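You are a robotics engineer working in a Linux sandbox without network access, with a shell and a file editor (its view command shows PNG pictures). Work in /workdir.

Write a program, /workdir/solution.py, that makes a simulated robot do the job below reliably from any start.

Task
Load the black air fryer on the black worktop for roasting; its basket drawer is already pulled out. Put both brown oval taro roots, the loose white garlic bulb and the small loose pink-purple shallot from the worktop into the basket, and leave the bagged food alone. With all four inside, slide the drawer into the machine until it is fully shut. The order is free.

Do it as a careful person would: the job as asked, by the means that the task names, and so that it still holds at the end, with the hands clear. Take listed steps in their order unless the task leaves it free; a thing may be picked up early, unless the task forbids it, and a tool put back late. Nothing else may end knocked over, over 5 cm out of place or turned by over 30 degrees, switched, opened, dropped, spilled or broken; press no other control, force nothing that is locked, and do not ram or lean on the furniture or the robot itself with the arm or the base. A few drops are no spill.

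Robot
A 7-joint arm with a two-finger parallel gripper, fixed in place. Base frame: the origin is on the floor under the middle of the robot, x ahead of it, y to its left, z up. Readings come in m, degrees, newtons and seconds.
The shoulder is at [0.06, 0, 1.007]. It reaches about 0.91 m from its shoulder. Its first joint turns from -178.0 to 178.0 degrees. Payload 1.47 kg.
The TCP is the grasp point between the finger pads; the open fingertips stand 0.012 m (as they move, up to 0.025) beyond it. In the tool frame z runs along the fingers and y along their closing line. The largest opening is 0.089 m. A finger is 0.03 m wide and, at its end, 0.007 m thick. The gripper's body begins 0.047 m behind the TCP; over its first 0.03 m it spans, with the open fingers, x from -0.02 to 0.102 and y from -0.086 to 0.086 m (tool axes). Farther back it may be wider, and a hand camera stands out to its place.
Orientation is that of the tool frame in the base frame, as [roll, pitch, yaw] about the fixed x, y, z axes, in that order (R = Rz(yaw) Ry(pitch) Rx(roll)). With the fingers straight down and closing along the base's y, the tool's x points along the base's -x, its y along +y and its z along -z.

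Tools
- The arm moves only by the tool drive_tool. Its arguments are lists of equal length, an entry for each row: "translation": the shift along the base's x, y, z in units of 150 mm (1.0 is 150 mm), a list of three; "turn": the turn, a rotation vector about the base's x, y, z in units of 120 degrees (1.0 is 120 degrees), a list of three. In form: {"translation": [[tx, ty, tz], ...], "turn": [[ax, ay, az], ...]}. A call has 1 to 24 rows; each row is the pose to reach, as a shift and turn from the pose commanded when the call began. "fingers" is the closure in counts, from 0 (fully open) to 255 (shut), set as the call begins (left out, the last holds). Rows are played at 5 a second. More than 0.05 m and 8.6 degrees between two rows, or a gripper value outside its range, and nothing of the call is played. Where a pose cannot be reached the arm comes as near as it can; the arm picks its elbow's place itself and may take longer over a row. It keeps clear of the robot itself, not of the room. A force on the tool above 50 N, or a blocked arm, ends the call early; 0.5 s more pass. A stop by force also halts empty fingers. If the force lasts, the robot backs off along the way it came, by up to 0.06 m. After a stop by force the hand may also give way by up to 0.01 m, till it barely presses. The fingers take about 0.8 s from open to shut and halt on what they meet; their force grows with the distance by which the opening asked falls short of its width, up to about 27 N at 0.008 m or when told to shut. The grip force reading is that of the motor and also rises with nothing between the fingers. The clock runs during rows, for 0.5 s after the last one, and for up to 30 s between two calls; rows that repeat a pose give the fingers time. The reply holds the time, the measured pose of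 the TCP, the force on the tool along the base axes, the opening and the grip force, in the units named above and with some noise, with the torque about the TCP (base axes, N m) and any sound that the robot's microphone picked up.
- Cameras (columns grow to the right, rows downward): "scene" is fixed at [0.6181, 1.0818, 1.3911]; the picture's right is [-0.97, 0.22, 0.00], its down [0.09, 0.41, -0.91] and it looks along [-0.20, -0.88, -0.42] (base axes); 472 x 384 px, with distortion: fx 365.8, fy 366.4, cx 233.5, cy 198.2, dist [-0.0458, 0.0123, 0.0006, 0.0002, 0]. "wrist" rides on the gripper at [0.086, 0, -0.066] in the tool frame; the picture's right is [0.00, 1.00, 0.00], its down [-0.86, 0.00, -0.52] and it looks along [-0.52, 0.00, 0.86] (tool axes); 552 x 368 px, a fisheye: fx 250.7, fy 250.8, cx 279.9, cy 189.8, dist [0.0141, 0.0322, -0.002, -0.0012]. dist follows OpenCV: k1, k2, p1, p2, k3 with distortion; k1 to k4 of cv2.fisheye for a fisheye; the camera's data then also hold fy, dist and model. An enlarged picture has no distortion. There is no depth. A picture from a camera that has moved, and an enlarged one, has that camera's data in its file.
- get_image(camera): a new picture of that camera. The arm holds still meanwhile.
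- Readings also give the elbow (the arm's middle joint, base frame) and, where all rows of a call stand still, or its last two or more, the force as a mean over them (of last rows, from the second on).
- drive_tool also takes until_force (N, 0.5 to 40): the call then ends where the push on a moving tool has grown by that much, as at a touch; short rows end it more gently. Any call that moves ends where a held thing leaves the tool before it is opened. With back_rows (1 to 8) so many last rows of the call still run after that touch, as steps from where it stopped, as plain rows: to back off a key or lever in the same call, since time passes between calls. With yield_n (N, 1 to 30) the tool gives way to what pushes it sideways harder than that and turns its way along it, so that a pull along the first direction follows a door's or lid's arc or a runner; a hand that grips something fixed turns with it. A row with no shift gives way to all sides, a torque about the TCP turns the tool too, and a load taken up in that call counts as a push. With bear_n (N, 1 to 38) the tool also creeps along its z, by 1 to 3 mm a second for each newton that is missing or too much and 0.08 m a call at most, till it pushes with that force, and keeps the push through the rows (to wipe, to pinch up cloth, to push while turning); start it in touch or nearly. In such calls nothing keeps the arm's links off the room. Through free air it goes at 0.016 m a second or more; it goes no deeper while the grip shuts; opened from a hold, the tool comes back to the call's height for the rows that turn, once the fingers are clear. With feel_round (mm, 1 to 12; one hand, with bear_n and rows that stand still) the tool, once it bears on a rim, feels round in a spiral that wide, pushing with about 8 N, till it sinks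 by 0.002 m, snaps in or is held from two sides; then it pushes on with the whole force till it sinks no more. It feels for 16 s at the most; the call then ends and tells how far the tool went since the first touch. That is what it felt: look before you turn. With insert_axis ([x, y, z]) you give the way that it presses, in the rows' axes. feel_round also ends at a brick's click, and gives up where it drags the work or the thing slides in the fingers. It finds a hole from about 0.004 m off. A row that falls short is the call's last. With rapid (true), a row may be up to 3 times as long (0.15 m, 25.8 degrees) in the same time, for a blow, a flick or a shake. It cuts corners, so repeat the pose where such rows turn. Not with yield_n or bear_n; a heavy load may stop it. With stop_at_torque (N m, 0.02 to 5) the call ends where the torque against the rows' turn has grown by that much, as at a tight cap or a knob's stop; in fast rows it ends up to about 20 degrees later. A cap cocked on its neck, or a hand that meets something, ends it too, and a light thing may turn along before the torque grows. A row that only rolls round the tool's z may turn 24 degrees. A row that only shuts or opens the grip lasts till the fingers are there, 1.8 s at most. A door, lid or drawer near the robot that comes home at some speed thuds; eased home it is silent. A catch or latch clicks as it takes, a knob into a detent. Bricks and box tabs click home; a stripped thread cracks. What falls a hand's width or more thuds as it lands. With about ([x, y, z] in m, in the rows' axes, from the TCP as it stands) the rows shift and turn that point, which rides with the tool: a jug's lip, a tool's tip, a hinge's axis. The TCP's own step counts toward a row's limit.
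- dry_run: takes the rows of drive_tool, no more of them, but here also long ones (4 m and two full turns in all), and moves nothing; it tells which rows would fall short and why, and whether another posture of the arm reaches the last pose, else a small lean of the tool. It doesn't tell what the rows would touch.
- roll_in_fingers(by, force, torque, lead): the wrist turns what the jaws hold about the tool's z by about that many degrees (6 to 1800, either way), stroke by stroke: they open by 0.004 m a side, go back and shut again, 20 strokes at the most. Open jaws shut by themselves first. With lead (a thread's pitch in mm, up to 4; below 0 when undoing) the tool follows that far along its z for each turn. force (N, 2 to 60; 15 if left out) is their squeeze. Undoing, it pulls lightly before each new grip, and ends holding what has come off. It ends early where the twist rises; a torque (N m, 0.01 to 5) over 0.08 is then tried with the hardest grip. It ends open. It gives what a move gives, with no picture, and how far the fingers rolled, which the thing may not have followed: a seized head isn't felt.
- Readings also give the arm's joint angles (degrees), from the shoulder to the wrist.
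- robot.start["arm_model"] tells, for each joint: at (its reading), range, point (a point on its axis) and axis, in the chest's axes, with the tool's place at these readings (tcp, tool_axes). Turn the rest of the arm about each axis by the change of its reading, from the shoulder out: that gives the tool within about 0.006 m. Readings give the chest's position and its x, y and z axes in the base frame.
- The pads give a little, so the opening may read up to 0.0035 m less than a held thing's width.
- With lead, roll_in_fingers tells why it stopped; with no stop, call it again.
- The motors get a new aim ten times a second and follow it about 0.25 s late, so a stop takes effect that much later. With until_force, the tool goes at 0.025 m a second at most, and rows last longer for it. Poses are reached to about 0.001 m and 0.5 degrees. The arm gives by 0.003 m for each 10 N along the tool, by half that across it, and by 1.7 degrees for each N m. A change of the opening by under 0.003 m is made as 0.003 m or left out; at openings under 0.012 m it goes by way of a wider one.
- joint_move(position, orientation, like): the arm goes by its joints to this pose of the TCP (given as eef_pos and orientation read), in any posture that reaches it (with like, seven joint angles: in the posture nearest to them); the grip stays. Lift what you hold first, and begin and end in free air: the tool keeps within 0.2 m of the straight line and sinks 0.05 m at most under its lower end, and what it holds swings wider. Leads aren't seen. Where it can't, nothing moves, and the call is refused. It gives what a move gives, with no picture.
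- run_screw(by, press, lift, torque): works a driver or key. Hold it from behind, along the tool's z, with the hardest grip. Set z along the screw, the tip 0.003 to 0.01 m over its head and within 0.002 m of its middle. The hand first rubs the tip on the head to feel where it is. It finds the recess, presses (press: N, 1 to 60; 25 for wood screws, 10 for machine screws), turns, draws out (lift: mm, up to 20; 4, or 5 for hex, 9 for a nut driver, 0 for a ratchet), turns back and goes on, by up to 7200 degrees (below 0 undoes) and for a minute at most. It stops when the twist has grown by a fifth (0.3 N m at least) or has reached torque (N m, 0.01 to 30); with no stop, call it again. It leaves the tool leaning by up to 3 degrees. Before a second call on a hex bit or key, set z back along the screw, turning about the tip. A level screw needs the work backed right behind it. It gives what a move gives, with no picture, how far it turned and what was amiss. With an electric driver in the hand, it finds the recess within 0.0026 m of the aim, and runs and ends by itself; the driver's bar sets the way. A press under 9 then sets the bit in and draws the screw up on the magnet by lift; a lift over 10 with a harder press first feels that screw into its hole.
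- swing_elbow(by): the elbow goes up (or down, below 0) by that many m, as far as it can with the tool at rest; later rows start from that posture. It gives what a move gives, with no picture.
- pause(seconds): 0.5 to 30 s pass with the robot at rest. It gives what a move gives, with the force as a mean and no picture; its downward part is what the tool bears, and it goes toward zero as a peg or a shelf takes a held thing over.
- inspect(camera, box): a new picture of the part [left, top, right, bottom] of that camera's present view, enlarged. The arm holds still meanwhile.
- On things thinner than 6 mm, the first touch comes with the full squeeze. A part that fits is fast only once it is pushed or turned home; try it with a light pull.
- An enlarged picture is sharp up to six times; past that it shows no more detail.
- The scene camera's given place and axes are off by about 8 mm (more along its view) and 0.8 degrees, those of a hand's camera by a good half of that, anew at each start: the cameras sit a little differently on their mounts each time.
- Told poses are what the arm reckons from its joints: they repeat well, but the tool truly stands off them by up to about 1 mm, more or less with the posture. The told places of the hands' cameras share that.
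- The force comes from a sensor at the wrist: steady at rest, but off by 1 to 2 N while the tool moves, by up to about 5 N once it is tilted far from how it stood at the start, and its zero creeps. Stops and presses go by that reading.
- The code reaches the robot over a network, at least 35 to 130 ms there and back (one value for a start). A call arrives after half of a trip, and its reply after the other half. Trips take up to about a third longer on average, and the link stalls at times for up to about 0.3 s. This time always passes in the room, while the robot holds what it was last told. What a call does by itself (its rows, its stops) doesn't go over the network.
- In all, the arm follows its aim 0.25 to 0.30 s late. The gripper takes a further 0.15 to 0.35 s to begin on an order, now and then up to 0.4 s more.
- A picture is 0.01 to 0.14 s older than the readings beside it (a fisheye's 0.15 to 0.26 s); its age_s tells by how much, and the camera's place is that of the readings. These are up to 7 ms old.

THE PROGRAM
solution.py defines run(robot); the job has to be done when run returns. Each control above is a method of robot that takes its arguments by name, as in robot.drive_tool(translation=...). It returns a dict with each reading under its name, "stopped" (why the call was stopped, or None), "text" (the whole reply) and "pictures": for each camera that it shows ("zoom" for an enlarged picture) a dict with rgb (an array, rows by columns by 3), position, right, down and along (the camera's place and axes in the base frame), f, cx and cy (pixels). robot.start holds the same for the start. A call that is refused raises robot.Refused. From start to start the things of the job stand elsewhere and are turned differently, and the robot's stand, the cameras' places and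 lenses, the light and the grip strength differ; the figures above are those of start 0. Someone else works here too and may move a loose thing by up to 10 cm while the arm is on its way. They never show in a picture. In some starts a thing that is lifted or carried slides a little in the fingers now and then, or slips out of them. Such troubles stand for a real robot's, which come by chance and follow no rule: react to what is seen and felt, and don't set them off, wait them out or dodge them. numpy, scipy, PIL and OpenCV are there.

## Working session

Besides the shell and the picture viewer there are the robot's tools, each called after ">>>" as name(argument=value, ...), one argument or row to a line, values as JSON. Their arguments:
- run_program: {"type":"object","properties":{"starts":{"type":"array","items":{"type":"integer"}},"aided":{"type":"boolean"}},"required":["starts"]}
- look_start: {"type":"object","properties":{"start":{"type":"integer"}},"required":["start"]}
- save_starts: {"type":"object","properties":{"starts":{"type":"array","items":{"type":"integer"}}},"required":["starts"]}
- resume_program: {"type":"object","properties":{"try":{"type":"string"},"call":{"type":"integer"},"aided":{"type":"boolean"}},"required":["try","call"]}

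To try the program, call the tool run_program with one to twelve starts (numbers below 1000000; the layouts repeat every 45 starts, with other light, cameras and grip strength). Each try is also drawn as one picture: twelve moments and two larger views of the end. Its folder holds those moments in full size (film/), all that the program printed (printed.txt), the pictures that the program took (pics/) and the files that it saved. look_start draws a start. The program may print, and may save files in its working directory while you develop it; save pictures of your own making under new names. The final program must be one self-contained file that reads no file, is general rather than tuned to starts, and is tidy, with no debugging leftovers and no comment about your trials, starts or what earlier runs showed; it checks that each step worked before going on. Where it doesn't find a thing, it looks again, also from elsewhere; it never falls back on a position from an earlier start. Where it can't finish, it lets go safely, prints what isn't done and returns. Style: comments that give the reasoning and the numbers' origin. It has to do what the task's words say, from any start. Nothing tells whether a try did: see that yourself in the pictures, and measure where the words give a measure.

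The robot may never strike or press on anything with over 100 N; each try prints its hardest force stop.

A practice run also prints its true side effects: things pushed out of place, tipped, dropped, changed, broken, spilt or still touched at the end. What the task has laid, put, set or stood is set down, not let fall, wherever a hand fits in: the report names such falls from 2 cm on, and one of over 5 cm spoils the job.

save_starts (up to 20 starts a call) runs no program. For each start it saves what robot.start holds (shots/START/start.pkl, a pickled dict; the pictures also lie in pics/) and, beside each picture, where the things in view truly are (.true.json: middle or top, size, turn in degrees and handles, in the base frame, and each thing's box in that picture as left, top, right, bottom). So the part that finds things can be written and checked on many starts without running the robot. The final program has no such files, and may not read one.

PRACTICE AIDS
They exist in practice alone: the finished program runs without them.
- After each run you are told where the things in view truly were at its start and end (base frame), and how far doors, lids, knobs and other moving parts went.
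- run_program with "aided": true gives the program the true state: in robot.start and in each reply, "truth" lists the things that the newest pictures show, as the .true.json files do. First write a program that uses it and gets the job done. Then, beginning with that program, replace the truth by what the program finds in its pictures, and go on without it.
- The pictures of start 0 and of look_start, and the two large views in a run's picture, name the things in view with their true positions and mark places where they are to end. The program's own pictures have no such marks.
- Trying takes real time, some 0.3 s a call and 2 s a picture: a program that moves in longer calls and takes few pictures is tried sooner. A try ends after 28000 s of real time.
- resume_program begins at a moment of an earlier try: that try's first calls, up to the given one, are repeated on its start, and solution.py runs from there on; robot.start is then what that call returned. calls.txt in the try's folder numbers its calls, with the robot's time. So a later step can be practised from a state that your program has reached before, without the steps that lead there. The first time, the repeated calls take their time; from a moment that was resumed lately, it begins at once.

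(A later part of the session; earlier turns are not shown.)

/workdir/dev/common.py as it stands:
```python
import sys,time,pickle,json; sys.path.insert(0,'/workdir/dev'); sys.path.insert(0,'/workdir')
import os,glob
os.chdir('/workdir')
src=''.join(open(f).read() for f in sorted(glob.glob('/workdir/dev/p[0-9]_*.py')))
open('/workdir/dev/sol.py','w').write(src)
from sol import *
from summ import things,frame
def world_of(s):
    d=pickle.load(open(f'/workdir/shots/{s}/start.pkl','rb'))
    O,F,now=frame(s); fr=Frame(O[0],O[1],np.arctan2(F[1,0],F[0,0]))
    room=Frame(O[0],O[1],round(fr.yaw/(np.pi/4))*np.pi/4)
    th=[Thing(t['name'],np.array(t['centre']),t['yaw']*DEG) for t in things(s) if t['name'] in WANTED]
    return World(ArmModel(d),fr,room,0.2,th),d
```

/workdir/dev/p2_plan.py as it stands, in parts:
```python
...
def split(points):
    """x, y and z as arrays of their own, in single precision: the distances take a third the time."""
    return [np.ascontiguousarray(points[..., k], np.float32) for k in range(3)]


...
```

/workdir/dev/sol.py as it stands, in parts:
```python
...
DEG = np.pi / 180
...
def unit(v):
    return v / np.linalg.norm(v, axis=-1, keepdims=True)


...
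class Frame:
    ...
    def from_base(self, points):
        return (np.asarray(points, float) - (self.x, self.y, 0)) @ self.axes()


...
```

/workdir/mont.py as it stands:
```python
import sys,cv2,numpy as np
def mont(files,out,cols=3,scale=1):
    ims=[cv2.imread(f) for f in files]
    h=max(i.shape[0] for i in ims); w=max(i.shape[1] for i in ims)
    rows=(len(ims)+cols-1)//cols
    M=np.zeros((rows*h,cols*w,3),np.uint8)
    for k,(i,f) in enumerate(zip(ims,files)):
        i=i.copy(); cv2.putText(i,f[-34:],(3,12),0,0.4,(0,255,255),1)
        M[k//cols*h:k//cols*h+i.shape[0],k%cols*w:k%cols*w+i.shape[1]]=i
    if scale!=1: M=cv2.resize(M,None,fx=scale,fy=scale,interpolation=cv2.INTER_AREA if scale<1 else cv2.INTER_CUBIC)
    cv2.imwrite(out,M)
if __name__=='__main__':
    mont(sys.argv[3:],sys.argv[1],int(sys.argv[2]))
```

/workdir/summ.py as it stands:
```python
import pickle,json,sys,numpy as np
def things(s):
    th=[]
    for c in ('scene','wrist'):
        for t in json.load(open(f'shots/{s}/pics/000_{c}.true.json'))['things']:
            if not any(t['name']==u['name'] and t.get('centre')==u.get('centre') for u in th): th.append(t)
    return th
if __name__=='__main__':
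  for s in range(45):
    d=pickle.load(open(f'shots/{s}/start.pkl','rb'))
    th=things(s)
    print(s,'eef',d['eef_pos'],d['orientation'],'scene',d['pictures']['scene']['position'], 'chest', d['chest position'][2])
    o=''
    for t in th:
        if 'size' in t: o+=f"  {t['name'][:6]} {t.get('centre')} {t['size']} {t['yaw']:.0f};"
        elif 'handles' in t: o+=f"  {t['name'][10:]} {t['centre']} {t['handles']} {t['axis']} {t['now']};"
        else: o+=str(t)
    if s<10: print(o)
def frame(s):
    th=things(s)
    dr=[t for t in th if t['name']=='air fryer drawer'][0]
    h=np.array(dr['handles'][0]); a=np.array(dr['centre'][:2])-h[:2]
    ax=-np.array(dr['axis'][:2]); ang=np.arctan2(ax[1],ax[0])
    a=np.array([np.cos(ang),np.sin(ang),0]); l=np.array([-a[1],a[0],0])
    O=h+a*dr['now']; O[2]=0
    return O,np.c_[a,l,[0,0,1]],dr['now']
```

>>> run_program(
  starts=[0,1,2,8,15,16,22,23,26,32,36,41],
  aided=true,
)

```text
start 0: the program ran to its end; ended at 17 s after 12 calls; force stops 0; side effects: none; picture: runs/008_start0/film.png
truly, at the start (base frame, m): taro root middle [0.543, 0.347, 0.841], turned -30.0 degrees; taro root middle [0.52, 0.473, 0.841], turned -119.0 degrees; garlic bulb middle [0.639, 0.398, 0.837], turned 73.0 degrees; shallot middle [0.521, 0.573, 0.833], turned -141.0 degrees; air fryer drawer middle [0.458, 0.09, 0.911], slid to 0.2 (shut 0.0, open 0.2); air fryer heat dial middle [0.587, 0.142, 1.103], turned to 0.0 degrees (shut 0.0, open 230.0); market bag middle [0.544, 0.217, 1.665], turned -90.0 degrees
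truly, at the end (base frame, m): taro root middle [0.543, 0.347, 0.841], turned -30.0 degrees; taro root middle [0.52, 0.473, 0.841], turned -119.0 degrees; garlic bulb middle [0.639, 0.398, 0.837], turned 73.0 degrees; shallot middle [0.521, 0.573, 0.833], turned -141.0 degrees; air fryer drawer middle [0.458, 0.09, 0.911], slid to 0.2 (shut 0.0, open 0.2); bag of rice crackers middle [0.731, 0.57, 1.02], turned -80.0 degrees; bag of dried chillies middle [0.74, 0.329, 0.915], turned -90.0 degrees; oyster sauce bottle middle [0.771, 0.441, 0.91], turned -83.0 degrees; candied fruit tin middle [0.73, 0.57, 0.895], turned -80.0 degrees; air fryer heat dial middle [0.587, 0.142, 1.103], turned to 0.0 degrees (shut 0.0, open 230.0); salt jar middle [0.58, 0.72, 0.875], turned -76.0 degrees; bag of dried herbs middle [0.896, 0.39, 0.95], turned -90.0 degrees; water bottle middle [0.69, 0.73, 0.93], turned -79.0 degrees; air fryer middle [0.749, 0.09, 1.01], turned -90.0 degrees; air fryer timer dial middle [0.587, 0.038, 1.103], turned to 0.0 degrees (shut 0.0, open 240.0); spatula middle [0.765, 0.76, 0.968], turned -90.0 degrees
truly, parts that move: air fryer drawer slides from 0 (shut) to 200 (open) mm: 200 at the start, 200 to 200 on the way, 200 at the end; air fryer heat dial turns from 0 (shut) to 230 (open) degrees: 0 at the start, 0 to 0 on the way, 0 at the end; air fryer timer dial turns from 0 (shut) to 240 (open) degrees: 0 at the start, 0 to 0 on the way, 0 at the end; rice cooker lever slides from 0 (shut) to 16 (open) mm: -0 at the start, -0 to -0 on the way, -0 at the end
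rough True 0.057 1 [-0.5  0.1  0.1  0.5 -1.   2.4] [45.3, -57.0, -0.9, 139.0, -15.7, 84.7, -101.5] 3.2
front True 0.061 1 [ 0.5  0.1 -0.1 -0.3  3.3 -4.2] [48.0, -56.0, -12.3, 141.5, -23.4, 78.7, -118.6] 4.8
basket True 0.044 1 [-0.1  0.2  0.3 -2.4 -0.6  3.5] [51.8, -18.3, -31.7, 108.9, -9.5, 86.7, -128.2] 6.8
side True 0.045 1 [-0.2  0.  -0.4  2.4 -2.6  0.5] [54.6, 5.4, -12.3, 91.4, -11.3, 94.9, -37.7] 10.1
top True 0.08 1 [-0.1 -0.4  0.1  1.  -6.5 -1.6] [49.4, 26.3, -5.3, 64.7, -4.4, 81.8, -114.8] 13.9
top2 True 0.083 1 [ 0.4  0.1  0.3  2.6  3.3 -1.9] [51.5, 40.7, -15.8, 47.2, 0.8, 89.9, -40.2] 17.3

start 1: the program ran to its end; ended at 17 s after 12 calls; force stops 0; side effects: none; picture: runs/008_start1/film.png
truly, at the start (base frame, m): taro root middle [0.066, 0.641, 0.841], turned -46.0 degrees; air fryer basket top [0.247, 0.446, 0.848], turned -45.0 degrees; taro root middle [0.012, 0.694, 0.841], turned 47.0 degrees; garlic bulb middle [0.109, 0.535, 0.837], turned -48.0 degrees; shallot middle [0.133, 0.692, 0.833], turned -172.0 degrees; air fryer drawer middle [0.189, 0.388, 0.911], slid to 0.2 (shut 0.0, open 0.2); air fryer timer dial middle [0.318, 0.442, 1.103], turned to 0.0 degrees (shut 0.0, open 240.0); air fryer heat dial middle [0.244, 0.516, 1.103], turned to 0.0 degrees (shut 0.0, open 230.0); rice cooker lid middle [0.5, 0.271, 1.004], turned -45.0 degrees; rice cooker lever middle [0.411, 0.182, 0.891], slid to -0.0 (shut 0.0, open 0.016); rice cooker pot middle [0.5, 0.271, 0.923], turned -45.0 degrees; rice cooker middle [0.496, 0.267, 0.895], turned -45.0 degrees; air fryer middle [0.395, 0.593, 1.01], turned -45.0 degrees; rice cooker plug middle [0.655, 0.299, 1.02], turned -135.0 degrees; peach cloth middle [0.653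, 0.47, 1.156], its own corners [[0.535, 0.467, 1.116], [0.701, 0.348, 1.138], [0.784, 0.482, 1.154], [0.622, 0.594, 1.154]], 86% lying open; basket lid middle [0.672, 0.467, 1.138], turned -45.0 degrees
truly, at the end (base frame, m): taro root middle [0.066, 0.641, 0.841], turned -46.0 degrees; taro root middle [0.012, 0.694, 0.841], turned 47.0 degrees; garlic bulb middle [0.109, 0.535, 0.837], turned -48.0 degrees; shallot middle [0.133, 0.692, 0.833], turned -172.0 degrees; air fryer drawer middle [0.189, 0.388, 0.911], slid to 0.2 (shut 0.0, open 0.2); bag of dried chillies middle [0.22, 0.756, 0.915], turned -45.0 degrees; bag of rice crackers middle [0.043, 0.92, 1.02], turned -35.0 degrees; oyster sauce bottle middle [0.162, 0.857, 0.91], turned -38.0 degrees; candied fruit tin middle [0.042, 0.919, 0.895], turned -35.0 degrees; bag of dried herbs middle [0.286, 0.909, 0.95], turned -45.0 degrees; air fryer middle [0.395, 0.593, 1.01], turned -45.0 degrees; salt jar middle [-0.17, 0.919, 0.875], turned -31.0 degrees; water bottle middle [-0.099, 1.004, 0.93], turned -34.0 degrees; peanut jar middle [0.176, 1.054, 0.905], turned -31.0 degrees
truly, parts that move: air fryer drawer slides from 0 (shut) to 200 (open) mm: 200 at the start, 200 to 200 on the way, 200 at the end; air fryer timer dial turns from 0 (shut) to 240 (open) degrees: 0 at the start, 0 to 0 on the way, 0 at the end; air fryer heat dial turns from 0 (shut) to 230 (open) degrees: 0 at the start, 0 to 0 on the way, 0 at the end; rice cooker lever slides from 0 (shut) to 16 (open) mm: -0 at the start, -0 to -0 on the way, -0 at the end
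rough True 0.09 1 [-0.2  0.1 -0.2 -0.6  1.6 -4.9] [56.1, -53.8, 24.2, 134.3, 8.1, 80.2, -114.9] 3.3
front True 0.1 1 [ 0.6 -0.3  0.4  4.  -0.6  6.4] [60.6, -52.2, 19.8, 138.8, 6.0, 74.1, -130.7] 4.8
basket True 0.044 1 [-0.1  0.3 -0.5 -1.7 -0.4 -1.7] [51.6, -15.3, 17.3, 108.5, 4.4, 86.0, -126.9] 6.7
side True 0.045 1 [-0.6 -0.  -0.1  0.5  4.1  0.6] [69.0, 19.1, 36.9, 76.4, -20.0, 103.2, -21.2] 10.0
top True 0.059 1 [ 0.8  0.3  0.5  1.6 -3.4 -1. ] [68.9, 39.0, 47.4, 54.2, -30.4, 86.4, -99.2] 14.0
top2 True 0.062 1 [-0.8 -0.2  0.5  3.7  0.4  1.1] [77.4, 40.4, 32.0, 51.7, -26.6, 84.8, -22.9] 17.4

start 2: the program ran to its end; ended at 17 s after 12 calls; force stops 0; side effects: none; picture: runs/008_start2/film.png
truly, at the start (base frame, m): taro root middle [0.15, 0.666, 0.841], turned 148.0 degrees; taro root middle [0.013, 0.753, 0.841], turned -171.0 degrees; garlic bulb middle [0.106, 0.771, 0.837], turned 53.0 degrees; shallot middle [0.138, 0.588, 0.833], turned -45.0 degrees; air fryer drawer middle [0.225, 0.423, 0.911], slid to 0.2 (shut 0.0, open 0.2); air fryer heat dial middle [0.279, 0.551, 1.103], turned to 0.0 degrees (shut 0.0, open 230.0); air fryer timer dial middle [0.353, 0.478, 1.103], turned to 0.0 degrees (shut 0.0, open 240.0)
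truly, at the end (base frame, m): taro root middle [0.15, 0.666, 0.841], turned 148.0 degrees; taro root middle [0.013, 0.753, 0.841], turned -171.0 degrees; garlic bulb middle [0.106, 0.771, 0.837], turned 53.0 degrees; shallot middle [0.138, 0.588, 0.833], turned -45.0 degrees; air fryer drawer middle [0.225, 0.423, 0.911], slid to 0.2 (shut 0.0, open 0.2); bag of dried chillies middle [0.255, 0.792, 0.915], turned -45.0 degrees; bag of rice crackers middle [0.078, 0.956, 1.02], turned -35.0 degrees; oyster sauce bottle middle [0.197, 0.893, 0.91], turned -38.0 degrees; candied fruit tin middle [0.077, 0.955, 0.895], turned -35.0 degrees; salt jar middle [-0.135, 0.955, 0.875], turned -31.0 degrees; air fryer middle [0.43, 0.628, 1.01], turned -45.0 degrees; bag of dried herbs middle [0.322, 0.945, 0.95], turned -45.0 degrees; water bottle middle [-0.064, 1.039, 0.93], turned -34.0 degrees
truly, parts that move: air fryer drawer slides from 0 (shut) to 200 (open) mm: 200 at the start, 200 to 200 on the way, 200 at the end; air fryer heat dial turns from 0 (shut) to 230 (open) degrees: 0 at the start, 0 to 0 on the way, 0 at the end; air fryer timer dial turns from 0 (shut) to 240 (open) degrees: 0 at the start, 0 to 0 on the way, 0 at the end; rice cooker lever slides from 0 (shut) to 16 (open) mm: -0 at the start, -0 to -0 on the way, -0 at the end
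rough True 0.119 1 [ 0.2 -0.3  0.2  0.1  0.7 -1.5] [93.0, -39.2, -6.5, 130.7, -18.5, 74.3, -103.3] 2.8
front True 0.1 1 [ 0.1  0.2 -0.2  1.  -4.   1.9] [96.1, -40.7, -7.0, 134.9, -19.5, 71.9, -111.0] 4.1
basket True 0.044 1 [-0.4  0.5 -0.2 -0.9  3.4  0. ] [93.8, -6.2, -22.8, 99.7, -2.5, 86.2, -123.7] 6.1
side True 0.044 1 [ 0.1 -0.4 -0.3  4.3  0.6 -3. ] [105.9, 24.3, -17.8, 66.7, -5.0, 102.1, -36.6] 9.4
top True 0.078 1 [ 0.2  0.3  1.3  1.4 -2.5  3.7] [101.7, 25.3, -5.5, 72.2, -10.3, 66.7, -105.4] 13.4
top2 True 0.12 1 [-0.  -0.5 -0.7 -3.9  0.5 -2.3] [106.7, 28.2, -18.5, 73.7, -2.1, 62.2, -32.7] 16.6

start 8: the program ran to its end; ended at 19 s after 12 calls; force stops 0; side effects: none; picture: runs/008_start8/film.png
truly, at the start (base frame, m): taro root middle [0.531, 0.515, 0.841], turned -1.0 degrees; taro root middle [0.542, 0.615, 0.841], turned 76.0 degrees; garlic bulb middle [0.612, 0.333, 0.837], turned -9.0 degrees; shallot middle [0.64, 0.409, 0.833], turned -24.0 degrees; air fryer drawer middle [0.458, 0.09, 0.911], slid to 0.2 (shut 0.0, open 0.2)
truly, at the end (base frame, m): taro root middle [0.531, 0.515, 0.841], turned -1.0 degrees; taro root middle [0.542, 0.615, 0.841], turned 76.0 degrees; garlic bulb middle [0.612, 0.333, 0.837], turned -9.0 degrees; shallot middle [0.64, 0.409, 0.833], turned -24.0 degrees; air fryer drawer middle [0.458, 0.09, 0.911], slid to 0.2 (shut 0.0, open 0.2); bag of rice crackers middle [0.731, 0.57, 1.02], turned -80.0 degrees; bag of dried chillies middle [0.74, 0.329, 0.915], turned -90.0 degrees; oyster sauce bottle middle [0.771, 0.441, 0.91], turned -83.0 degrees; candied fruit tin middle [0.73, 0.57, 0.895], turned -80.0 degrees; air fryer heat dial middle [0.587, 0.142, 1.103], turned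 to 0.0 degrees (shut 0.0, open 230.0); salt jar middle [0.58, 0.72, 0.875], turned -76.0 degrees; bag of dried herbs middle [0.896, 0.39, 0.95], turned -90.0 degrees; water bottle middle [0.69, 0.73, 0.93], turned -79.0 degrees; air fryer middle [0.749, 0.09, 1.01], turned -90.0 degrees; air fryer timer dial middle [0.587, 0.038, 1.103], turned to 0.0 degrees (shut 0.0, open 240.0); spatula middle [0.765, 0.76, 0.968], turned -90.0 degrees
truly, parts that move: air fryer drawer slides from 0 (shut) to 200 (open) mm: 200 at the start, 200 to 200 on the way, 200 at the end; air fryer timer dial turns from 0 (shut) to 240 (open) degrees: 0 at the start, 0 to 0 on the way, 0 at the end; air fryer heat dial turns from 0 (shut) to 230 (open) degrees: 0 at the start, 0 to 0 on the way, 0 at the end; rice cooker lever slides from 0 (shut) to 16 (open) mm: -0 at the start, -0 to -0 on the way, -0 at the end
rough True 0.066 1 [ 0.3 -0.  -0.3 -1.3 -2.2 -2.1] [60.5, -60.1, -22.0, 136.4, -33.8, 87.3, -103.8] 4.4
front True 0.085 1 [-0.4  0.2  0.3  1.9  1.9  2.4] [65.8, -60.2, -20.3, 140.1, -33.5, 86.0, -107.9] 5.9
basket True 0.044 1 [ 0.4 -0.2  0.7 -1.3  4.8 -1.8] [76.9, -26.1, -48.8, 108.1, -19.6, 89.8, -118.7] 8.0
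side True 0.044 1 [-0.7  0.7 -0.6 -8.4 -2.5  2. ] [75.1, 5.8, -33.9, 92.1, -9.9, 93.9, -38.9] 11.4
top True 0.08 1 [-0.2 -0.7  0.4  0.2  0.6  1.4] [61.3, 27.9, -23.5, 64.3, 4.2, 82.2, -119.3] 15.3
top2 True 0.083 1 [ 0.4 -0.5 -0.7  2.2  2.5  3.4] [59.9, 43.2, -34.7, 47.5, 13.9, 90.4, -45.6] 18.7

start 15: the program ran to its end; ended at 18 s after 12 calls; force stops 0; side effects: none; picture: runs/008_start15/film.png
truly, at the start (base frame, m): taro root middle [0.55, 0.244, 0.841], turned -4.0 degrees; taro root middle [0.535, 0.6, 0.841], turned 157.0 degrees; garlic bulb middle [0.618, 0.383, 0.837], turned -6.0 degrees; shallot middle [0.535, 0.321, 0.833], turned -96.0 degrees; air fryer drawer middle [0.458, 0.09, 0.911], slid to 0.2 (shut 0.0, open 0.2)
truly, at the end (base frame, m): taro root middle [0.55, 0.244, 0.841], turned -4.0 degrees; taro root middle [0.535, 0.6, 0.841], turned 157.0 degrees; garlic bulb middle [0.618, 0.383, 0.837], turned -6.0 degrees; shallot middle [0.535, 0.321, 0.833], turned -96.0 degrees; air fryer drawer middle [0.458, 0.09, 0.911], slid to 0.2 (shut 0.0, open 0.2); bag of rice crackers middle [0.731, 0.57, 1.02], turned -80.0 degrees; bag of dried chillies middle [0.74, 0.329, 0.915], turned -90.0 degrees; oyster sauce bottle middle [0.771, 0.441, 0.91], turned -83.0 degrees; candied fruit tin middle [0.73, 0.57, 0.895], turned -80.0 degrees; air fryer heat dial middle [0.587, 0.142, 1.103], turned to 0.0 degrees (shut 0.0, open 230.0); salt jar middle [0.58, 0.72, 0.875], turned -76.0 degrees; bag of dried herbs middle [0.896, 0.39, 0.95], turned -90.0 degrees; water bottle middle [0.69, 0.73, 0.93], turned -79.0 degrees; air fryer middle [0.749, 0.09, 1.01], turned -90.0 degrees; air fryer timer dial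 middle [0.587, 0.038, 1.103], turned to 0.0 degrees (shut 0.0, open 240.0); peanut jar middle [0.92, 0.57, 0.905], turned -76.0 degrees
truly, parts that move: air fryer drawer slides from 0 (shut) to 200 (open) mm: 200 at the start, 200 to 200 on the way, 200 at the end; air fryer heat dial turns from 0 (shut) to 230 (open) degrees: 0 at the start, 0 to 0 on the way, 0 at the end; air fryer timer dial turns from 0 (shut) to 240 (open) degrees: 0 at the start, 0 to 0 on the way, 0 at the end; rice cooker lever slides from 0 (shut) to 16 (open) mm: -0 at the start, -0 to -0 on the way, -0 at the end
rough True 0.097 1 [ 0.2 -0.2 -0.6 -4.3 -0.3  0.5] [60.1, -45.8, 3.1, 132.7, -17.4, 87.9, -74.6] 3.1
front True 0.078 1 [0.2 0.1 0.4 8.  2.9 3.3] [63.0, -59.0, -19.3, 140.0, -31.7, 84.9, -109.8] 5.3
basket True 0.044 1 [ 0.1 -0.1 -0.2 -3.9  0.3 -7. ] [72.9, -24.6, -46.4, 108.6, -17.7, 88.8, -120.1] 7.4
side True 0.045 1 [-0.9  0.9  0.2 -2.4 -3.7  4.5] [71.7, 5.8, -30.4, 91.7, -9.9, 94.4, -38.9] 10.9
top True 0.081 1 [ 0.9 -0.5  0.2 -2.1 -0.1 -0.2] [59.4, 27.6, -20.5, 64.3, 2.7, 82.0, -118.5] 14.8
top2 True 0.083 1 [-0.9 -0.1 -0.3  4.7  3.5 -5.4] [59.0, 42.8, -32.4, 47.4, 12.2, 90.5, -44.4] 18.2

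start 16: the program ran to its end; ended at 19 s after 12 calls; force stops 0; side effects: none; picture: runs/008_start16/film.png
truly, at the start (base frame, m): taro root middle [0.632, -0.039, 0.841], turned -3.0 degrees; taro root middle [0.822, 0.149, 0.841], turned 140.0 degrees; garlic bulb middle [0.679, 0.031, 0.837], turned 69.0 degrees; shallot middle [0.751, -0.008, 0.833], turned -145.0 degrees; air fryer drawer middle [0.388, -0.189, 0.911], slid to 0.2 (shut 0.0, open 0.2)
truly, at the end (base frame, m): taro root middle [0.632, -0.039, 0.841], turned -3.0 degrees; taro root middle [0.822, 0.149, 0.841], turned 140.0 degrees; garlic bulb middle [0.679, 0.031, 0.837], turned 69.0 degrees; shallot middle [0.751, -0.008, 0.833], turned -145.0 degrees; air fryer drawer middle [0.388, -0.189, 0.911], slid to 0.2 (shut 0.0, open 0.2); bag of rice crackers middle [0.92, -0.043, 1.02], turned -125.0 degrees; bag of dried chillies middle [0.756, -0.22, 0.915], turned -135.0 degrees; oyster sauce bottle middle [0.857, -0.162, 0.91], turned -128.0 degrees; air fryer heat dial middle [0.516, -0.244, 1.103], turned to 0.0 degrees (shut 0.0, open 230.0); candied fruit tin middle [0.919, -0.042, 0.895], turned -125.0 degrees; salt jar middle [0.919, 0.17, 0.875], turned -121.0 degrees; bag of dried herbs middle [0.909, -0.286, 0.95], turned -135.0 degrees; water bottle middle [1.004, 0.099, 0.93], turned -124.0 degrees; air fryer middle [0.593, -0.395, 1.01], turned -135.0 degrees; spatula middle [1.078, 0.068, 0.968], turned -135.0 degrees; spatula middle [1.085, 0.06, 0.975], turned -135.0 degrees
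truly, parts that move: air fryer drawer slides from 0 (shut) to 200 (open) mm: 200 at the start, 200 to 200 on the way, 200 at the end; air fryer heat dial turns from 0 (shut) to 230 (open) degrees: 0 at the start, 0 to 0 on the way, 0 at the end; air fryer timer dial turns from 0 (shut) to 240 (open) degrees: 0 at the start, 0 to 0 on the way, 0 at the end; rice cooker lever slides from 0 (shut) to 16 (open) mm: -0 at the start, -0 to -0 on the way, -0 at the end
rough True 0.054 1 [-0.1  0.4 -0.1  1.8  3.3 -0.5] [12.0, -54.7, 3.8, 136.9, -15.5, 90.0, -83.5] 3.9
front True 0.049 1 [ 0.3 -0.4 -0.3  2.3 -1.9  0.8] [15.6, -62.0, -13.7, 142.5, -27.7, 86.3, -108.6] 5.8
basket True 0.044 1 [-0.6  0.1  0.9 -4.3  2.5  1.8] [21.5, -28.4, -37.9, 113.3, -17.1, 89.5, -117.8] 7.8
side True 0.045 1 [ 0.2 -0.  -0.6 -0.4 -2.8 -2.7] [21.0, 2.0, -20.2, 95.4, -11.1, 95.0, -33.9] 11.3
top True 0.08 1 [-0.2 -0.  -0.2  1.6  3.4  1.1] [11.8, 28.0, -10.7, 62.0, -4.1, 85.9, -112.3] 15.2
top2 True 0.092 1 [ 0.5 -0.7  0.3 -7.8  3.8 -2.5] [17.1, 28.7, -24.5, 68.6, 3.1, 78.8, -39.3] 18.5

start 22: the program ran to its end; ended at 18 s after 12 calls; force stops 0; side effects: none; picture: runs/008_start22/film.png
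truly, at the start (base frame, m): taro root middle [0.465, 0.274, 0.841], turned -69.0 degrees; taro root middle [0.459, 0.591, 0.841], turned 99.0 degrees; garlic bulb middle [0.462, 0.47, 0.837], turned 89.0 degrees; shallot middle [0.519, 0.549, 0.833], turned 81.0 degrees; air fryer drawer middle [0.425, 0.09, 0.911], slid to 0.183 (shut 0.0, open 0.2)
truly, at the end (base frame, m): taro root middle [0.465, 0.274, 0.841], turned -69.0 degrees; taro root middle [0.459, 0.591, 0.841], turned 99.0 degrees; garlic bulb middle [0.462, 0.47, 0.837], turned 89.0 degrees; shallot middle [0.519, 0.549, 0.833], turned 81.0 degrees; air fryer drawer middle [0.425, 0.09, 0.911], slid to 0.183 (shut 0.0, open 0.2); bag of rice crackers middle [0.681, 0.57, 1.02], turned -80.0 degrees; bag of dried chillies middle [0.69, 0.329, 0.915], turned -90.0 degrees; oyster sauce bottle middle [0.721, 0.441, 0.91], turned -83.0 degrees; air fryer heat dial middle [0.537, 0.142, 1.103], turned to 0.0 degrees (shut 0.0, open 230.0); candied fruit tin middle [0.68, 0.57, 0.895], turned -80.0 degrees; bag of dried herbs middle [0.846, 0.39, 0.95], turned -90.0 degrees; air fryer middle [0.699, 0.09, 1.01], turned -90.0 degrees; salt jar middle [0.53, 0.72, 0.875], turned -76.0 degrees; water bottle middle [0.64, 0.73, 0.93], turned -79.0 degrees; peanut jar middle [0.87, 0.57, 0.905], turned -76.0 degrees; spatula middle [0.715, 0.76, 0.968], turned -90.0 degrees
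truly, parts that move: air fryer drawer slides from 0 (shut) to 200 (open) mm: 183 at the start, 183 to 183 on the way, 183 at the end; air fryer heat dial turns from 0 (shut) to 230 (open) degrees: 0 at the start, 0 to 0 on the way, 0 at the end; air fryer timer dial turns from 0 (shut) to 240 (open) degrees: 0 at the start, 0 to 0 on the way, 0 at the end; rice cooker lever slides from 0 (shut) to 16 (open) mm: -0 at the start, -0 to -0 on the way, -0 at the end
rough True 0.038 1 [ 0.3 -0.2  0.  -0.9  0.4  2. ] [73.0, -55.4, 2.6, 135.8, -18.1, 98.7, -64.2] 3.4
front True 0.026 1 [-0.2  0.5 -0.1  3.4 -2.5 -2.2] [78.5, -69.8, -17.3, 142.3, -35.2, 97.5, -96.1] 5.4
basket True 0.044 1 [ 0.1 -0.6  0.5 -4.5  2.6  0. ] [87.0, -43.5, -45.5, 114.8, -30.0, 97.7, -103.8] 7.3
side True 0.045 1 [-0.1  0.7 -0.7  4.4 -1.2  0.3] [84.2, -1.8, -36.2, 99.2, -12.3, 95.3, -31.6] 10.6
top True 0.083 1 [-0.3 -0.6 -0.1  2.9 -4.4  2.9] [68.3, 30.8, -27.8, 59.7, 4.5, 89.7, -115.8] 14.2
top2 True 0.066 1 [ 0.3  0.   0.7  5.5  0.8 -1.7] [58.0, 40.2, -36.4, 50.5, 22.7, 95.1, -49.3] 17.7

start 23: the program ran to its end; ended at 22 s after 13 calls; force stops 0; side effects: none; picture: runs/008_start23/film.png
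truly, at the start (base frame, m): taro root middle [0.533, -0.481, 0.841], turned 1.0 degrees; air fryer basket top [0.09, -0.49, 0.848], turned 180.0 degrees; taro root middle [0.366, -0.567, 0.841], turned -87.0 degrees; garlic bulb middle [0.357, -0.478, 0.837], turned -33.0 degrees; shallot middle [0.263, -0.511, 0.833], turned 108.0 degrees; air fryer drawer middle [0.09, -0.408, 0.911], slid to 0.2 (shut 0.0, open 0.2); market bag middle [0.217, -0.494, 1.665], turned 180.0 degrees
truly, at the end (base frame, m): taro root middle [0.533, -0.481, 0.841], turned 1.0 degrees; taro root middle [0.366, -0.567, 0.841], turned -87.0 degrees; garlic bulb middle [0.357, -0.478, 0.837], turned -33.0 degrees; shallot middle [0.263, -0.511, 0.833], turned 108.0 degrees; air fryer drawer middle [0.09, -0.408, 0.911], slid to 0.2 (shut 0.0, open 0.2); bag of rice crackers middle [0.57, -0.681, 1.02], turned -170.0 degrees; bag of dried chillies middle [0.329, -0.69, 0.915], turned 180.0 degrees; oyster sauce bottle middle [0.441, -0.721, 0.91], turned -173.0 degrees; candied fruit tin middle [0.57, -0.68, 0.895], turned -170.0 degrees; air fryer heat dial middle [0.142, -0.537, 1.103], turned to 0.0 degrees (shut 0.0, open 230.0); salt jar middle [0.72, -0.53, 0.875], turned -166.0 degrees; bag of dried herbs middle [0.39, -0.846, 0.95], turned 180.0 degrees; water bottle middle [0.73, -0.64, 0.93], turned -169.0 degrees; air fryer middle [0.09, -0.699, 1.01], turned 180.0 degrees; spatula middle [0.76, -0.715, 0.968], turned 180.0 degrees; spatula middle [0.76, -0.725, 0.975], turned 180.0 degrees
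truly, parts that move: air fryer drawer slides from 0 (shut) to 200 (open) mm: 200 at the start, 200 to 200 on the way, 200 at the end; air fryer heat dial turns from 0 (shut) to 230 (open) degrees: 0 at the start, 0 to 0 on the way, 0 at the end; air fryer timer dial turns from 0 (shut) to 240 (open) degrees: 0 at the start, 0 to 0 on the way, 0 at the end; rice cooker lever slides from 0 (shut) to 16 (open) mm: -0 at the start, -0 to -0 on the way, -0 at the end
rough True 0.061 1 [0.1 0.6 0.  4.1 0.2 1.8] [24.7, -77.7, -23.8, 132.6, -50.9, 122.9, -61.6] 8.7
front True 0.063 1 [-0.6 -0.4  0.6 -4.3 -5.   1.2] [25.6, -91.5, -23.6, 134.4, -58.8, 130.0, -84.5] 10.3
basket True 0.044 1 [ 0.   0.3  0.  -3.   1.8 -5.2] [35.2, -78.9, -42.7, 101.3, -63.5, 131.9, -88.0] 12.2
side True 0.045 1 [ 0.2  0.4  0.7  2.6 -3.3  0.6] [56.7, -50.1, -69.5, 93.7, -53.1, 119.7, -9.1] 15.5
top True 0.081 1 [-0.1 -0.2 -1.   4.1 -6.   0.4] [97.1, -57.3, -84.2, 56.1, -74.9, 113.6, -94.1] 19.0
top2 True 0.083 1 [ 0.6 -0.2  0.5  6.6  7.5  0.4] [90.6, -58.1, -87.6, 61.3, -73.2, 107.6, -16.6] 22.2

start 26: the program ran to its end; ended at 16 s after 12 calls; force stops 0; side effects: none; picture: runs/008_start26/film.png
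truly, at the start (base frame, m): taro root middle [0.144, 0.632, 0.841], turned 142.0 degrees; air fryer basket top [0.318, 0.446, 0.848], turned -45.0 degrees; taro root middle [0.085, 0.735, 0.841], turned -2.0 degrees; garlic bulb middle [0.205, 0.672, 0.837], turned -45.0 degrees; shallot middle [0.192, 0.532, 0.833], turned -100.0 degrees; air fryer drawer middle [0.26, 0.388, 0.911], slid to 0.2 (shut 0.0, open 0.2); air fryer heat dial middle [0.315, 0.516, 1.103], turned to 0.0 degrees (shut 0.0, open 230.0); air fryer timer dial middle [0.388, 0.442, 1.103], turned to 0.0 degrees (shut 0.0, open 240.0); market bag middle [0.231, 0.538, 1.665], turned -45.0 degrees
truly, at the end (base frame, m): taro root middle [0.144, 0.632, 0.841], turned 142.0 degrees; taro root middle [0.085, 0.735, 0.841], turned -2.0 degrees; garlic bulb middle [0.205, 0.672, 0.837], turned -45.0 degrees; shallot middle [0.192, 0.532, 0.833], turned -100.0 degrees; air fryer drawer middle [0.26, 0.388, 0.911], slid to 0.2 (shut 0.0, open 0.2); bag of dried chillies middle [0.29, 0.756, 0.915], turned -45.0 degrees; bag of rice crackers middle [0.113, 0.92, 1.02], turned -35.0 degrees; oyster sauce bottle middle [0.233, 0.858, 0.91], turned -38.0 degrees; candied fruit tin middle [0.113, 0.919, 0.895], turned -35.0 degrees; bag of dried herbs middle [0.357, 0.909, 0.95], turned -45.0 degrees; air fryer middle [0.465, 0.593, 1.01], turned -45.0 degrees; salt jar middle [-0.099, 0.919, 0.875], turned -31.0 degrees; water bottle middle [-0.029, 1.004, 0.93], turned -34.0 degrees; spatula middle [0.003, 1.078, 0.968], turned -45.0 degrees; spatula middle [0.01, 1.085, 0.975], turned -45.0 degrees; peanut jar middle [0.247, 1.054, 0.905], turned -31.0 degrees
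truly, parts that move: air fryer drawer slides from 0 (shut) to 200 (open) mm: 200 at the start, 200 to 200 on the way, 200 at the end; air fryer heat dial turns from 0 (shut) to 230 (open) degrees: 0 at the start, 0 to 0 on the way, 0 at the end; air fryer timer dial turns from 0 (shut) to 240 (open) degrees: 0 at the start, 0 to 0 on the way, 0 at the end; rice cooker lever slides from 0 (shut) to 16 (open) mm: -0 at the start, -0 to -0 on the way, -0 at the end
rough True 0.106 1 [ 0.4 -0.2 -0.3  3.1 -1.9  2.9] [77.4, -41.6, 9.9, 131.7, -7.9, 75.5, -102.9] 2.1
front True 0.1 1 [-0.6  0.3  0.2 -0.6 -1.5 -1.9] [79.9, -46.6, -1.6, 138.8, -12.8, 71.3, -123.9] 3.6
basket True 0.044 1 [ 0.2 -0.1 -0.5 -7.7  1.5  5.2] [77.5, -9.7, -12.6, 103.7, -2.5, 85.7, -130.1] 5.7
side True 0.045 1 [-0.3  0.5  0.5 -1.9 -3.4 -6.9] [88.1, 14.6, 2.7, 79.2, -12.8, 98.4, -34.4] 9.0
top True 0.079 1 [ 0.3 -0.8 -0.   0.3  7.1  1.4] [85.0, 37.3, 12.1, 47.9, -12.9, 87.5, -111.3] 12.7
top2 True 0.085 1 [-0.4  0.1  0.2 -0.2 -3.7 -2.7] [86.3, 36.9, 1.7, 53.5, -5.8, 80.6, -36.8] 15.8

start 32: the program ran to its end; ended at 17 s after 12 calls; force stops 0; side effects: none; picture: runs/008_start32/film.png
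truly, at the start (base frame, m): taro root middle [0.496, 0.559, 0.841], turned -142.0 degrees; taro root middle [0.498, 0.476, 0.841], turned 1.0 degrees; garlic bulb middle [0.543, 0.363, 0.837], turned 146.0 degrees; shallot middle [0.475, 0.383, 0.833], turned 103.0 degrees; air fryer drawer middle [0.426, 0.093, 0.911], slid to 0.1817 (shut 0.0, open 0.2)
truly, at the end (base frame, m): taro root middle [0.496, 0.559, 0.841], turned -142.0 degrees; taro root middle [0.498, 0.476, 0.841], turned 1.0 degrees; garlic bulb middle [0.543, 0.363, 0.837], turned 146.0 degrees; shallot middle [0.475, 0.383, 0.833], turned 103.0 degrees; air fryer drawer middle [0.426, 0.093, 0.911], slid to 0.1817 (shut 0.0, open 0.2); bag of rice crackers middle [0.681, 0.57, 1.02], turned -80.0 degrees; bag of dried chillies middle [0.69, 0.329, 0.915], turned -90.0 degrees; oyster sauce bottle middle [0.721, 0.441, 0.91], turned -83.0 degrees; candied fruit tin middle [0.68, 0.57, 0.895], turned -80.0 degrees; air fryer heat dial middle [0.537, 0.144, 1.103], turned to 0.0 degrees (shut 0.0, open 230.0); bag of dried herbs middle [0.846, 0.39, 0.95], turned -90.0 degrees; air fryer middle [0.698, 0.09, 1.01], turned -91.0 degrees; salt jar middle [0.53, 0.72, 0.875], turned -76.0 degrees; water bottle middle [0.64, 0.73, 0.93], turned -79.0 degrees; air fryer timer dial middle [0.536, 0.04, 1.103], turned to 0.0 degrees (shut 0.0, open 240.0); peanut jar middle [0.87, 0.57, 0.905], turned -76.0 degrees
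truly, parts that move: air fryer drawer slides from 0 (shut) to 200 (open) mm: 181.7 at the start, 181.7 to 181.7 on the way, 181.7 at the end; air fryer timer dial turns from 0 (shut) to 240 (open) degrees: 0 at the start, 0 to 0 on the way, 0 at the end; air fryer heat dial turns from 0 (shut) to 230 (open) degrees: 0 at the start, 0 to 0 on the way, 0 at the end; rice cooker lever slides from 0 (shut) to 16 (open) mm: -0 at the start, -0 to -0 on the way, -0 at the end
rough True 0.025 1 [ 0.1 -0.5 -0.6  0.9  2.3  4.1] [60.6, -67.4, -11.4, 140.5, -27.4, 94.6, -97.5] 3.9
front True 0.03 1 [-0.2  0.   0.7  2.4  1.8 -8.1] [66.0, -65.8, -13.1, 143.0, -29.1, 91.3, -102.9] 5.2
basket True 0.044 1 [-0.   0.7  0.  -7.8  0.5  6.5] [72.4, -35.1, -39.1, 116.1, -21.5, 92.0, -111.9] 7.2
side True 0.046 1 [ 0.2  0.1 -0.6 -1.8 -5.1 -4.5] [68.3, -1.2, -20.7, 98.8, -11.7, 94.9, -31.2] 10.5
top True 0.083 1 [-0.  -0.4  0.2  4.5 -0.9  0.5] [59.7, 30.8, -14.1, 57.2, -2.4, 90.7, -111.9] 14.0
top2 True 0.066 1 [-0.5 -0.2  0.   1.7 -0.3  3. ] [52.5, 38.7, -24.8, 50.1, 15.3, 93.9, -45.9] 17.4

start 36: the program ran to its end; ended at 16 s after 12 calls; force stops 0; side effects: none; picture: runs/008_start36/film.png
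truly, at the start (base frame, m): taro root middle [0.45, 0.323, 0.841], turned -72.0 degrees; air fryer basket top [0.499, 0.142, 0.848], turned -92.0 degrees; taro root middle [0.473, 0.556, 0.841], turned -161.0 degrees; garlic bulb middle [0.423, 0.407, 0.837], turned -45.0 degrees; shallot middle [0.499, 0.477, 0.833], turned -8.0 degrees; air fryer drawer middle [0.417, 0.144, 0.911], slid to 0.1389 (shut 0.0, open 0.2); air fryer heat dial middle [0.486, 0.194, 1.103], turned to 0.0 degrees (shut 0.0, open 230.0); air fryer timer dial middle [0.483, 0.09, 1.103], turned to 0.0 degrees (shut 0.0, open 240.0); market bag middle [0.444, 0.267, 1.665], turned -90.0 degrees; air fryer middle [0.646, 0.138, 1.01], turned -92.0 degrees
truly, at the end (base frame, m): taro root middle [0.45, 0.323, 0.841], turned -72.0 degrees; taro root middle [0.473, 0.556, 0.841], turned -161.0 degrees; garlic bulb middle [0.423, 0.407, 0.837], turned -45.0 degrees; shallot middle [0.499, 0.477, 0.833], turned -8.0 degrees; air fryer drawer middle [0.417, 0.144, 0.911], slid to 0.1389 (shut 0.0, open 0.2); bag of rice crackers middle [0.631, 0.62, 1.02], turned -80.0 degrees; bag of dried chillies middle [0.64, 0.379, 0.915], turned -90.0 degrees; oyster sauce bottle middle [0.671, 0.491, 0.91], turned -83.0 degrees; candied fruit tin middle [0.63, 0.62, 0.895], turned -80.0 degrees; air fryer heat dial middle [0.486, 0.194, 1.103], turned to 0.0 degrees (shut 0.0, open 230.0); bag of dried herbs middle [0.796, 0.44, 0.95], turned -90.0 degrees; air fryer middle [0.646, 0.138, 1.01], turned -92.0 degrees; salt jar middle [0.48, 0.77, 0.875], turned -76.0 degrees; water bottle middle [0.59, 0.78, 0.93], turned -79.0 degrees; air fryer timer dial middle [0.483, 0.09, 1.103], turned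 to 0.0 degrees (shut 0.0, open 240.0); peanut jar middle [0.82, 0.62, 0.905], turned -76.0 degrees
truly, parts that move: air fryer drawer slides from 0 (shut) to 200 (open) mm: 138.9 at the start, 138.9 to 138.9 on the way, 138.9 at the end; air fryer heat dial turns from 0 (shut) to 230 (open) degrees: 0 at the start, 0 to 0 on the way, 0 at the end; air fryer timer dial turns from 0 (shut) to 240 (open) degrees: 0 at the start, 0 to 0 on the way, 0 at the end; rice cooker lever slides from 0 (shut) to 16 (open) mm: -0 at the start, -0 to -0 on the way, -0 at the end
rough True 0.038 1 [ 0.4 -0.2 -0.2  0.8  4.  -0.7] [41.9, -60.4, 7.7, 139.8, -7.8, 86.6, -104.2] 2.5
front True 0.037 1 [-0.3  0.4  0.3 -3.1 -0.7  0.3] [45.3, -62.2, 7.7, 143.6, -8.9, 85.6, -109.0] 3.8
basket True 0.044 1 [ 0.1 -0.3  0.5  6.5 -6.1  0.3] [41.2, -30.1, -10.3, 120.7, -4.7, 89.1, -116.0] 5.7
side True 0.043 1 [ 0.1  0.3 -0.7 -1.8  1.8 -0.1] [40.3, 1.9, 15.9, 95.1, -9.8, 97.7, -22.1] 9.0
top True 0.076 1 [-0.7 -0.1 -0.3 -5.3  1.1 -0.1] [46.1, 37.0, 23.8, 48.4, -24.5, 97.3, -95.8] 12.5
top2 True 0.066 1 [ 0.4 -0.1  1.   4.4 -4.5  0.3] [39.0, 38.0, 14.1, 49.3, -8.3, 93.5, -28.7] 16.1

start 41: the program ran to its end; ended at 24 s after 14 calls; force stops 0; side effects: none; picture: runs/008_start41/film.png
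truly, at the start (base frame, m): taro root middle [0.603, -0.223, 0.841], turned -31.0 degrees; air fryer basket top [0.481, -0.353, 0.848], turned -135.0 degrees; taro root middle [0.771, -0.085, 0.841], turned -62.0 degrees; garlic bulb middle [0.803, -0.189, 0.837], turned 134.0 degrees; shallot middle [0.84, 0.006, 0.833], turned -26.0 degrees; air fryer drawer middle [0.423, -0.295, 0.911], slid to 0.2 (shut 0.0, open 0.2); air fryer timer dial middle [0.478, -0.424, 1.103], turned to 0.0 degrees (shut 0.0, open 240.0); air fryer heat dial middle [0.551, -0.35, 1.103], turned to 0.0 degrees (shut 0.0, open 230.0)
truly, at the end (base frame, m): taro root middle [0.603, -0.223, 0.841], turned -31.0 degrees; taro root middle [0.771, -0.085, 0.841], turned -62.0 degrees; garlic bulb middle [0.803, -0.189, 0.837], turned 134.0 degrees; shallot middle [0.84, 0.006, 0.833], turned -26.0 degrees; air fryer drawer middle [0.423, -0.295, 0.911], slid to 0.2 (shut 0.0, open 0.2); bag of dried chillies middle [0.792, -0.326, 0.915], turned -135.0 degrees; bag of rice crackers middle [0.956, -0.149, 1.02], turned -125.0 degrees; oyster sauce bottle middle [0.893, -0.268, 0.91], turned -128.0 degrees; candied fruit tin middle [0.955, -0.148, 0.895], turned -125.0 degrees; bag of dried herbs middle [0.944, -0.392, 0.95], turned -135.0 degrees; air fryer middle [0.628, -0.501, 1.01], turned -135.0 degrees; salt jar middle [0.955, 0.064, 0.875], turned -121.0 degrees; water bottle middle [1.039, -0.007, 0.93], turned -124.0 degrees; spatula middle [1.113, -0.038, 0.968], turned -135.0 degrees; spatula middle [1.121, -0.046, 0.975], turned -135.0 degrees; peanut jar middle [1.089, -0.283, 0.905], turned -121.0 degrees
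truly, parts that move: air fryer drawer slides from 0 (shut) to 200 (open) mm: 200 at the start, 200 to 200 on the way, 200 at the end; air fryer timer dial turns from 0 (shut) to 240 (open) degrees: 0 at the start, 0 to 0 on the way, 0 at the end; air fryer heat dial turns from 0 (shut) to 230 (open) degrees: 0 at the start, 0 to 0 on the way, 0 at the end; rice cooker lever slides from 0 (shut) to 16 (open) mm: -0 at the start, -0 to -0 on the way, -0 at the end
rough True 0.119 1 [0.5 0.1 0.  1.3 3.3 0.2] [9.4, -51.6, -29.3, 131.5, -34.3, 79.3, -115.1] 10.6
front True 0.1 1 [ 0.1  0.1 -0.2 -3.2 -2.6  1.8] [13.1, -52.7, -28.9, 135.6, -35.0, 77.4, -120.8] 11.9
basket True 0.044 1 [ 0.3  0.2  0.5 -0.9  3.4  3.5] [30.6, -8.4, -64.1, 97.0, -7.7, 86.5, -138.0] 13.9
side True 0.044 1 [-0.9 -0.1 -0.7 -3.   1.5 -8.7] [36.3, 16.5, -56.0, 85.8, -1.9, 92.2, -54.0] 17.3
top True 0.079 1 [-0.1  0.1 -0.   4.6  0.3  3.3] [10.9, 32.9, -32.3, 59.0, 14.4, 82.8, -131.4] 21.1
top2 True 0.087 1 [ 0.2 -0.7  0.5  1.3 -5.3  2.9] [13.5, 40.1, -46.7, 58.5, 27.3, 81.6, -60.1] 24.2
```

```bash
cd /workdir && cat > dev/fk.py <<'E'
from common import *
import re
def fk(d,q):
    m=d['arm_model']; P=np.array(m['point'],float); A=np.array(m['axis'],float); T=np.array(m['tcp'],float); X=np.array(m['tool_axes'],float)
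    for i in range(7):
        R=Rotation.from_rotvec(A[i]*(q[i]-m['at'][i])*DEG).as_matrix(); o=P[i].copy()
        P[i+1:]=(P[i+1:]-o)@R.T+o; A[i+1:]=A[i+1:]@R.T; T=(T-o)@R.T+o; X=X@R.T
    c=np.array(d['chest position']); return P+c,T+c,X
def swivel(P):
    ax=unit(P[5]-P[1]); e=P[3]-P[1]; e=e-ax*(e@ax); up=unit(np.array([0,0,1])-ax[2]*ax)
    return np.degrees(np.arctan2(e@np.cross(up,ax),e@up))
if __name__=='__main__':
  np.set_printoptions(suppress=True,precision=2)
  for s in (0,1,8,22,23,41):
    w,d=world_of(s); print(s,'start',d['joint angles'],swivel(fk(d,d['joint angles'])[0]).round())
    for l in open(f'runs/008_start{s}/printed.txt'):
        q=eval(re.findall(r'\[[^\]]*\]',l)[1]); P,T,X=fk(d,q)
        print('  ',l.split()[0],'swivel',swivel(P).round(),'elbow',w.fryer.from_base(P[3]),'wrist',w.fryer.from_base(P[5]),'j7',q[6])
E
python dev/fk.py; python mont.py v/a.png 3 runs/008_start23/film/0[0369]*.png runs/008_start23/film/1*.png; ls runs/008_start23/film
```

```text
0 start [57.6, -18.3, 0.3, 76.7, 0.1, 121.6, -122.0] 0.0
   rough swivel -2.0 elbow [-0.64 -0.24  1.21] wrist [-0.41 -0.01  1.34] j7 -101.5
   front swivel -26.0 elbow [-0.62 -0.26  1.21] wrist [-0.36 -0.05  1.31] j7 -118.6
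   basket swivel -14.0 elbow [-0.5  -0.15  1.3 ] wrist [-0.17 -0.03  1.36] j7 -128.2
   side swivel 1.0 elbow [-0.43 -0.03  1.29] wrist [-0.18  0.2   1.33] j7 -37.7
   top swivel 3.0 elbow [-0.37  0.04  1.25] wrist [-0.13  0.28  1.32] j7 -114.8
   top2 swivel 11.0 elbow [-0.33  0.08  1.2 ] wrist [-0.08  0.31  1.29] j7 -40.2
1 start [44.8, -15.4, 0.0, 86.0, 0.0, 109.4, -135.2] -0.0
   rough swivel 44.0 elbow [-0.66 -0.2   1.22] wrist [-0.38 -0.02  1.33] j7 -114.9
   front swivel 33.0 elbow [-0.65 -0.22  1.23] wrist [-0.37 -0.04  1.31] j7 -130.7
   basket swivel 7.0 elbow [-0.49 -0.17  1.3 ] wrist [-0.17 -0.03  1.36] j7 -126.9
   side swivel -14.0 elbow [-0.34 -0.1   1.27] wrist [-0.16  0.19  1.34] j7 -21.2
   top swivel -32.0 elbow [-0.28 -0.06  1.21] wrist [-0.08  0.21  1.32] j7 -99.2
   top2 swivel -23.0 elbow [-0.28 -0.04  1.2 ] wrist [-0.07  0.23  1.29] j7 -22.9
8 start [78.4, -14.5, 1.2, 72.9, 0.4, 121.6, -100.2] 1.0
   rough swivel -51.0 elbow [-0.58 -0.3   1.2 ] wrist [-0.34 -0.09  1.33] j7 -103.8
   front swivel -46.0 elbow [-0.57 -0.31  1.2 ] wrist [-0.35 -0.06  1.32] j7 -107.9
   basket swivel -29.0 elbow [-0.47 -0.19  1.29] wrist [-0.17 -0.04  1.36] j7 -118.7
   side swivel 4.0 elbow [-0.44 -0.03  1.29] wrist [-0.18  0.21  1.33] j7 -38.9
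   top swivel 13.0 elbow [-0.38  0.06  1.24] wrist [-0.13  0.29  1.32] j7 -119.3
   top2 swivel 26.0 elbow [-0.35  0.1   1.19] wrist [-0.09  0.31  1.29] j7 -45.6
22 start [86.9, -15.1, 2.6, 76.9, 0.8, 118.2, -90.2] 2.0
   rough swivel 7.0 elbow [-0.5  -0.29  1.22] wrist [-0.42  0.02  1.35] j7 -64.2
   front swivel -62.0 elbow [-0.47 -0.35  1.16] wrist [-0.34 -0.07  1.32] j7 -96.1
   basket swivel -51.0 elbow [-0.41 -0.27  1.25] wrist [-0.15 -0.05  1.36] j7 -103.8
   side swivel -1.0 elbow [-0.4  -0.06  1.3 ] wrist [-0.17  0.2   1.33] j7 -31.6
   top swivel 16.0 elbow [-0.35  0.08  1.24] wrist [-0.12  0.33  1.32] j7 -115.8
   top2 swivel 26.0 elbow [-0.29  0.08  1.2 ] wrist [-0.02  0.28  1.3 ] j7 -49.3
23 start [-35.8, -19.7, 1.0, 76.2, 0.3, 123.6, 145.3] 1.0
   rough swivel -101.0 elbow [-0.36 -0.27  1.12] wrist [-0.35 -0.01  1.35] j7 -61.6
   front swivel -126.0 elbow [-0.35 -0.29  1.05] wrist [-0.32 -0.07  1.33] j7 -84.5
   basket swivel -113.0 elbow [-0.31 -0.24  1.1 ] wrist [-0.14 -0.07  1.36] j7 -88.0
   side swivel -67.0 elbow [-0.29 -0.11  1.21] wrist [-0.14  0.19  1.34] j7 -9.1
   top swivel -78.0 elbow [-0.26  0.05  1.17] wrist [-0.09  0.32  1.33] j7 -94.1
   top2 swivel -74.0 elbow [-0.25  0.03  1.16] wrist [-0.06  0.29  1.3 ] j7 -16.6
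41 start [-62.7, -16.8, -2.3, 74.9, -0.8, 121.9, 114.7] -2.0
   rough swivel -46.0 elbow [-0.65 -0.23  1.22] wrist [-0.36 -0.07  1.33] j7 -115.1
   front swivel -45.0 elbow [-0.64 -0.24  1.22] wrist [-0.36 -0.05  1.31] j7 -120.8
   basket swivel -10.0 elbow [-0.51 -0.08  1.3 ] wrist [-0.17 -0.02  1.36] j7 -138.0
   side swivel 17.0 elbow [-0.5   0.06  1.28] wrist [-0.19  0.22  1.32] j7 -54.0
   top swivel 20.0 elbow [-0.42  0.1   1.23] wrist [-0.14  0.28  1.32] j7 -131.4
   top2 swivel 32.0 elbow [-0.41  0.12  1.21] wrist [-0.1   0.27  1.28] j7 -60.1
00_0s.png
01_0s.png
02_9s.png
03_9s.png
04_9s.png
05_16s.png
06_16s.png
07_22s.png
08_22s.png
09_22s.png
10_22s.png
11_22s.png
```

```bash
cd /workdir && python mont.py v/a.png 4 $(for s in 0 22 36 41; do ls runs/008_start$s/pics/*_wrist.png | tail -6 | sed -n '1p;2p;4p;6p'; done)
```

```text
(no output)
```

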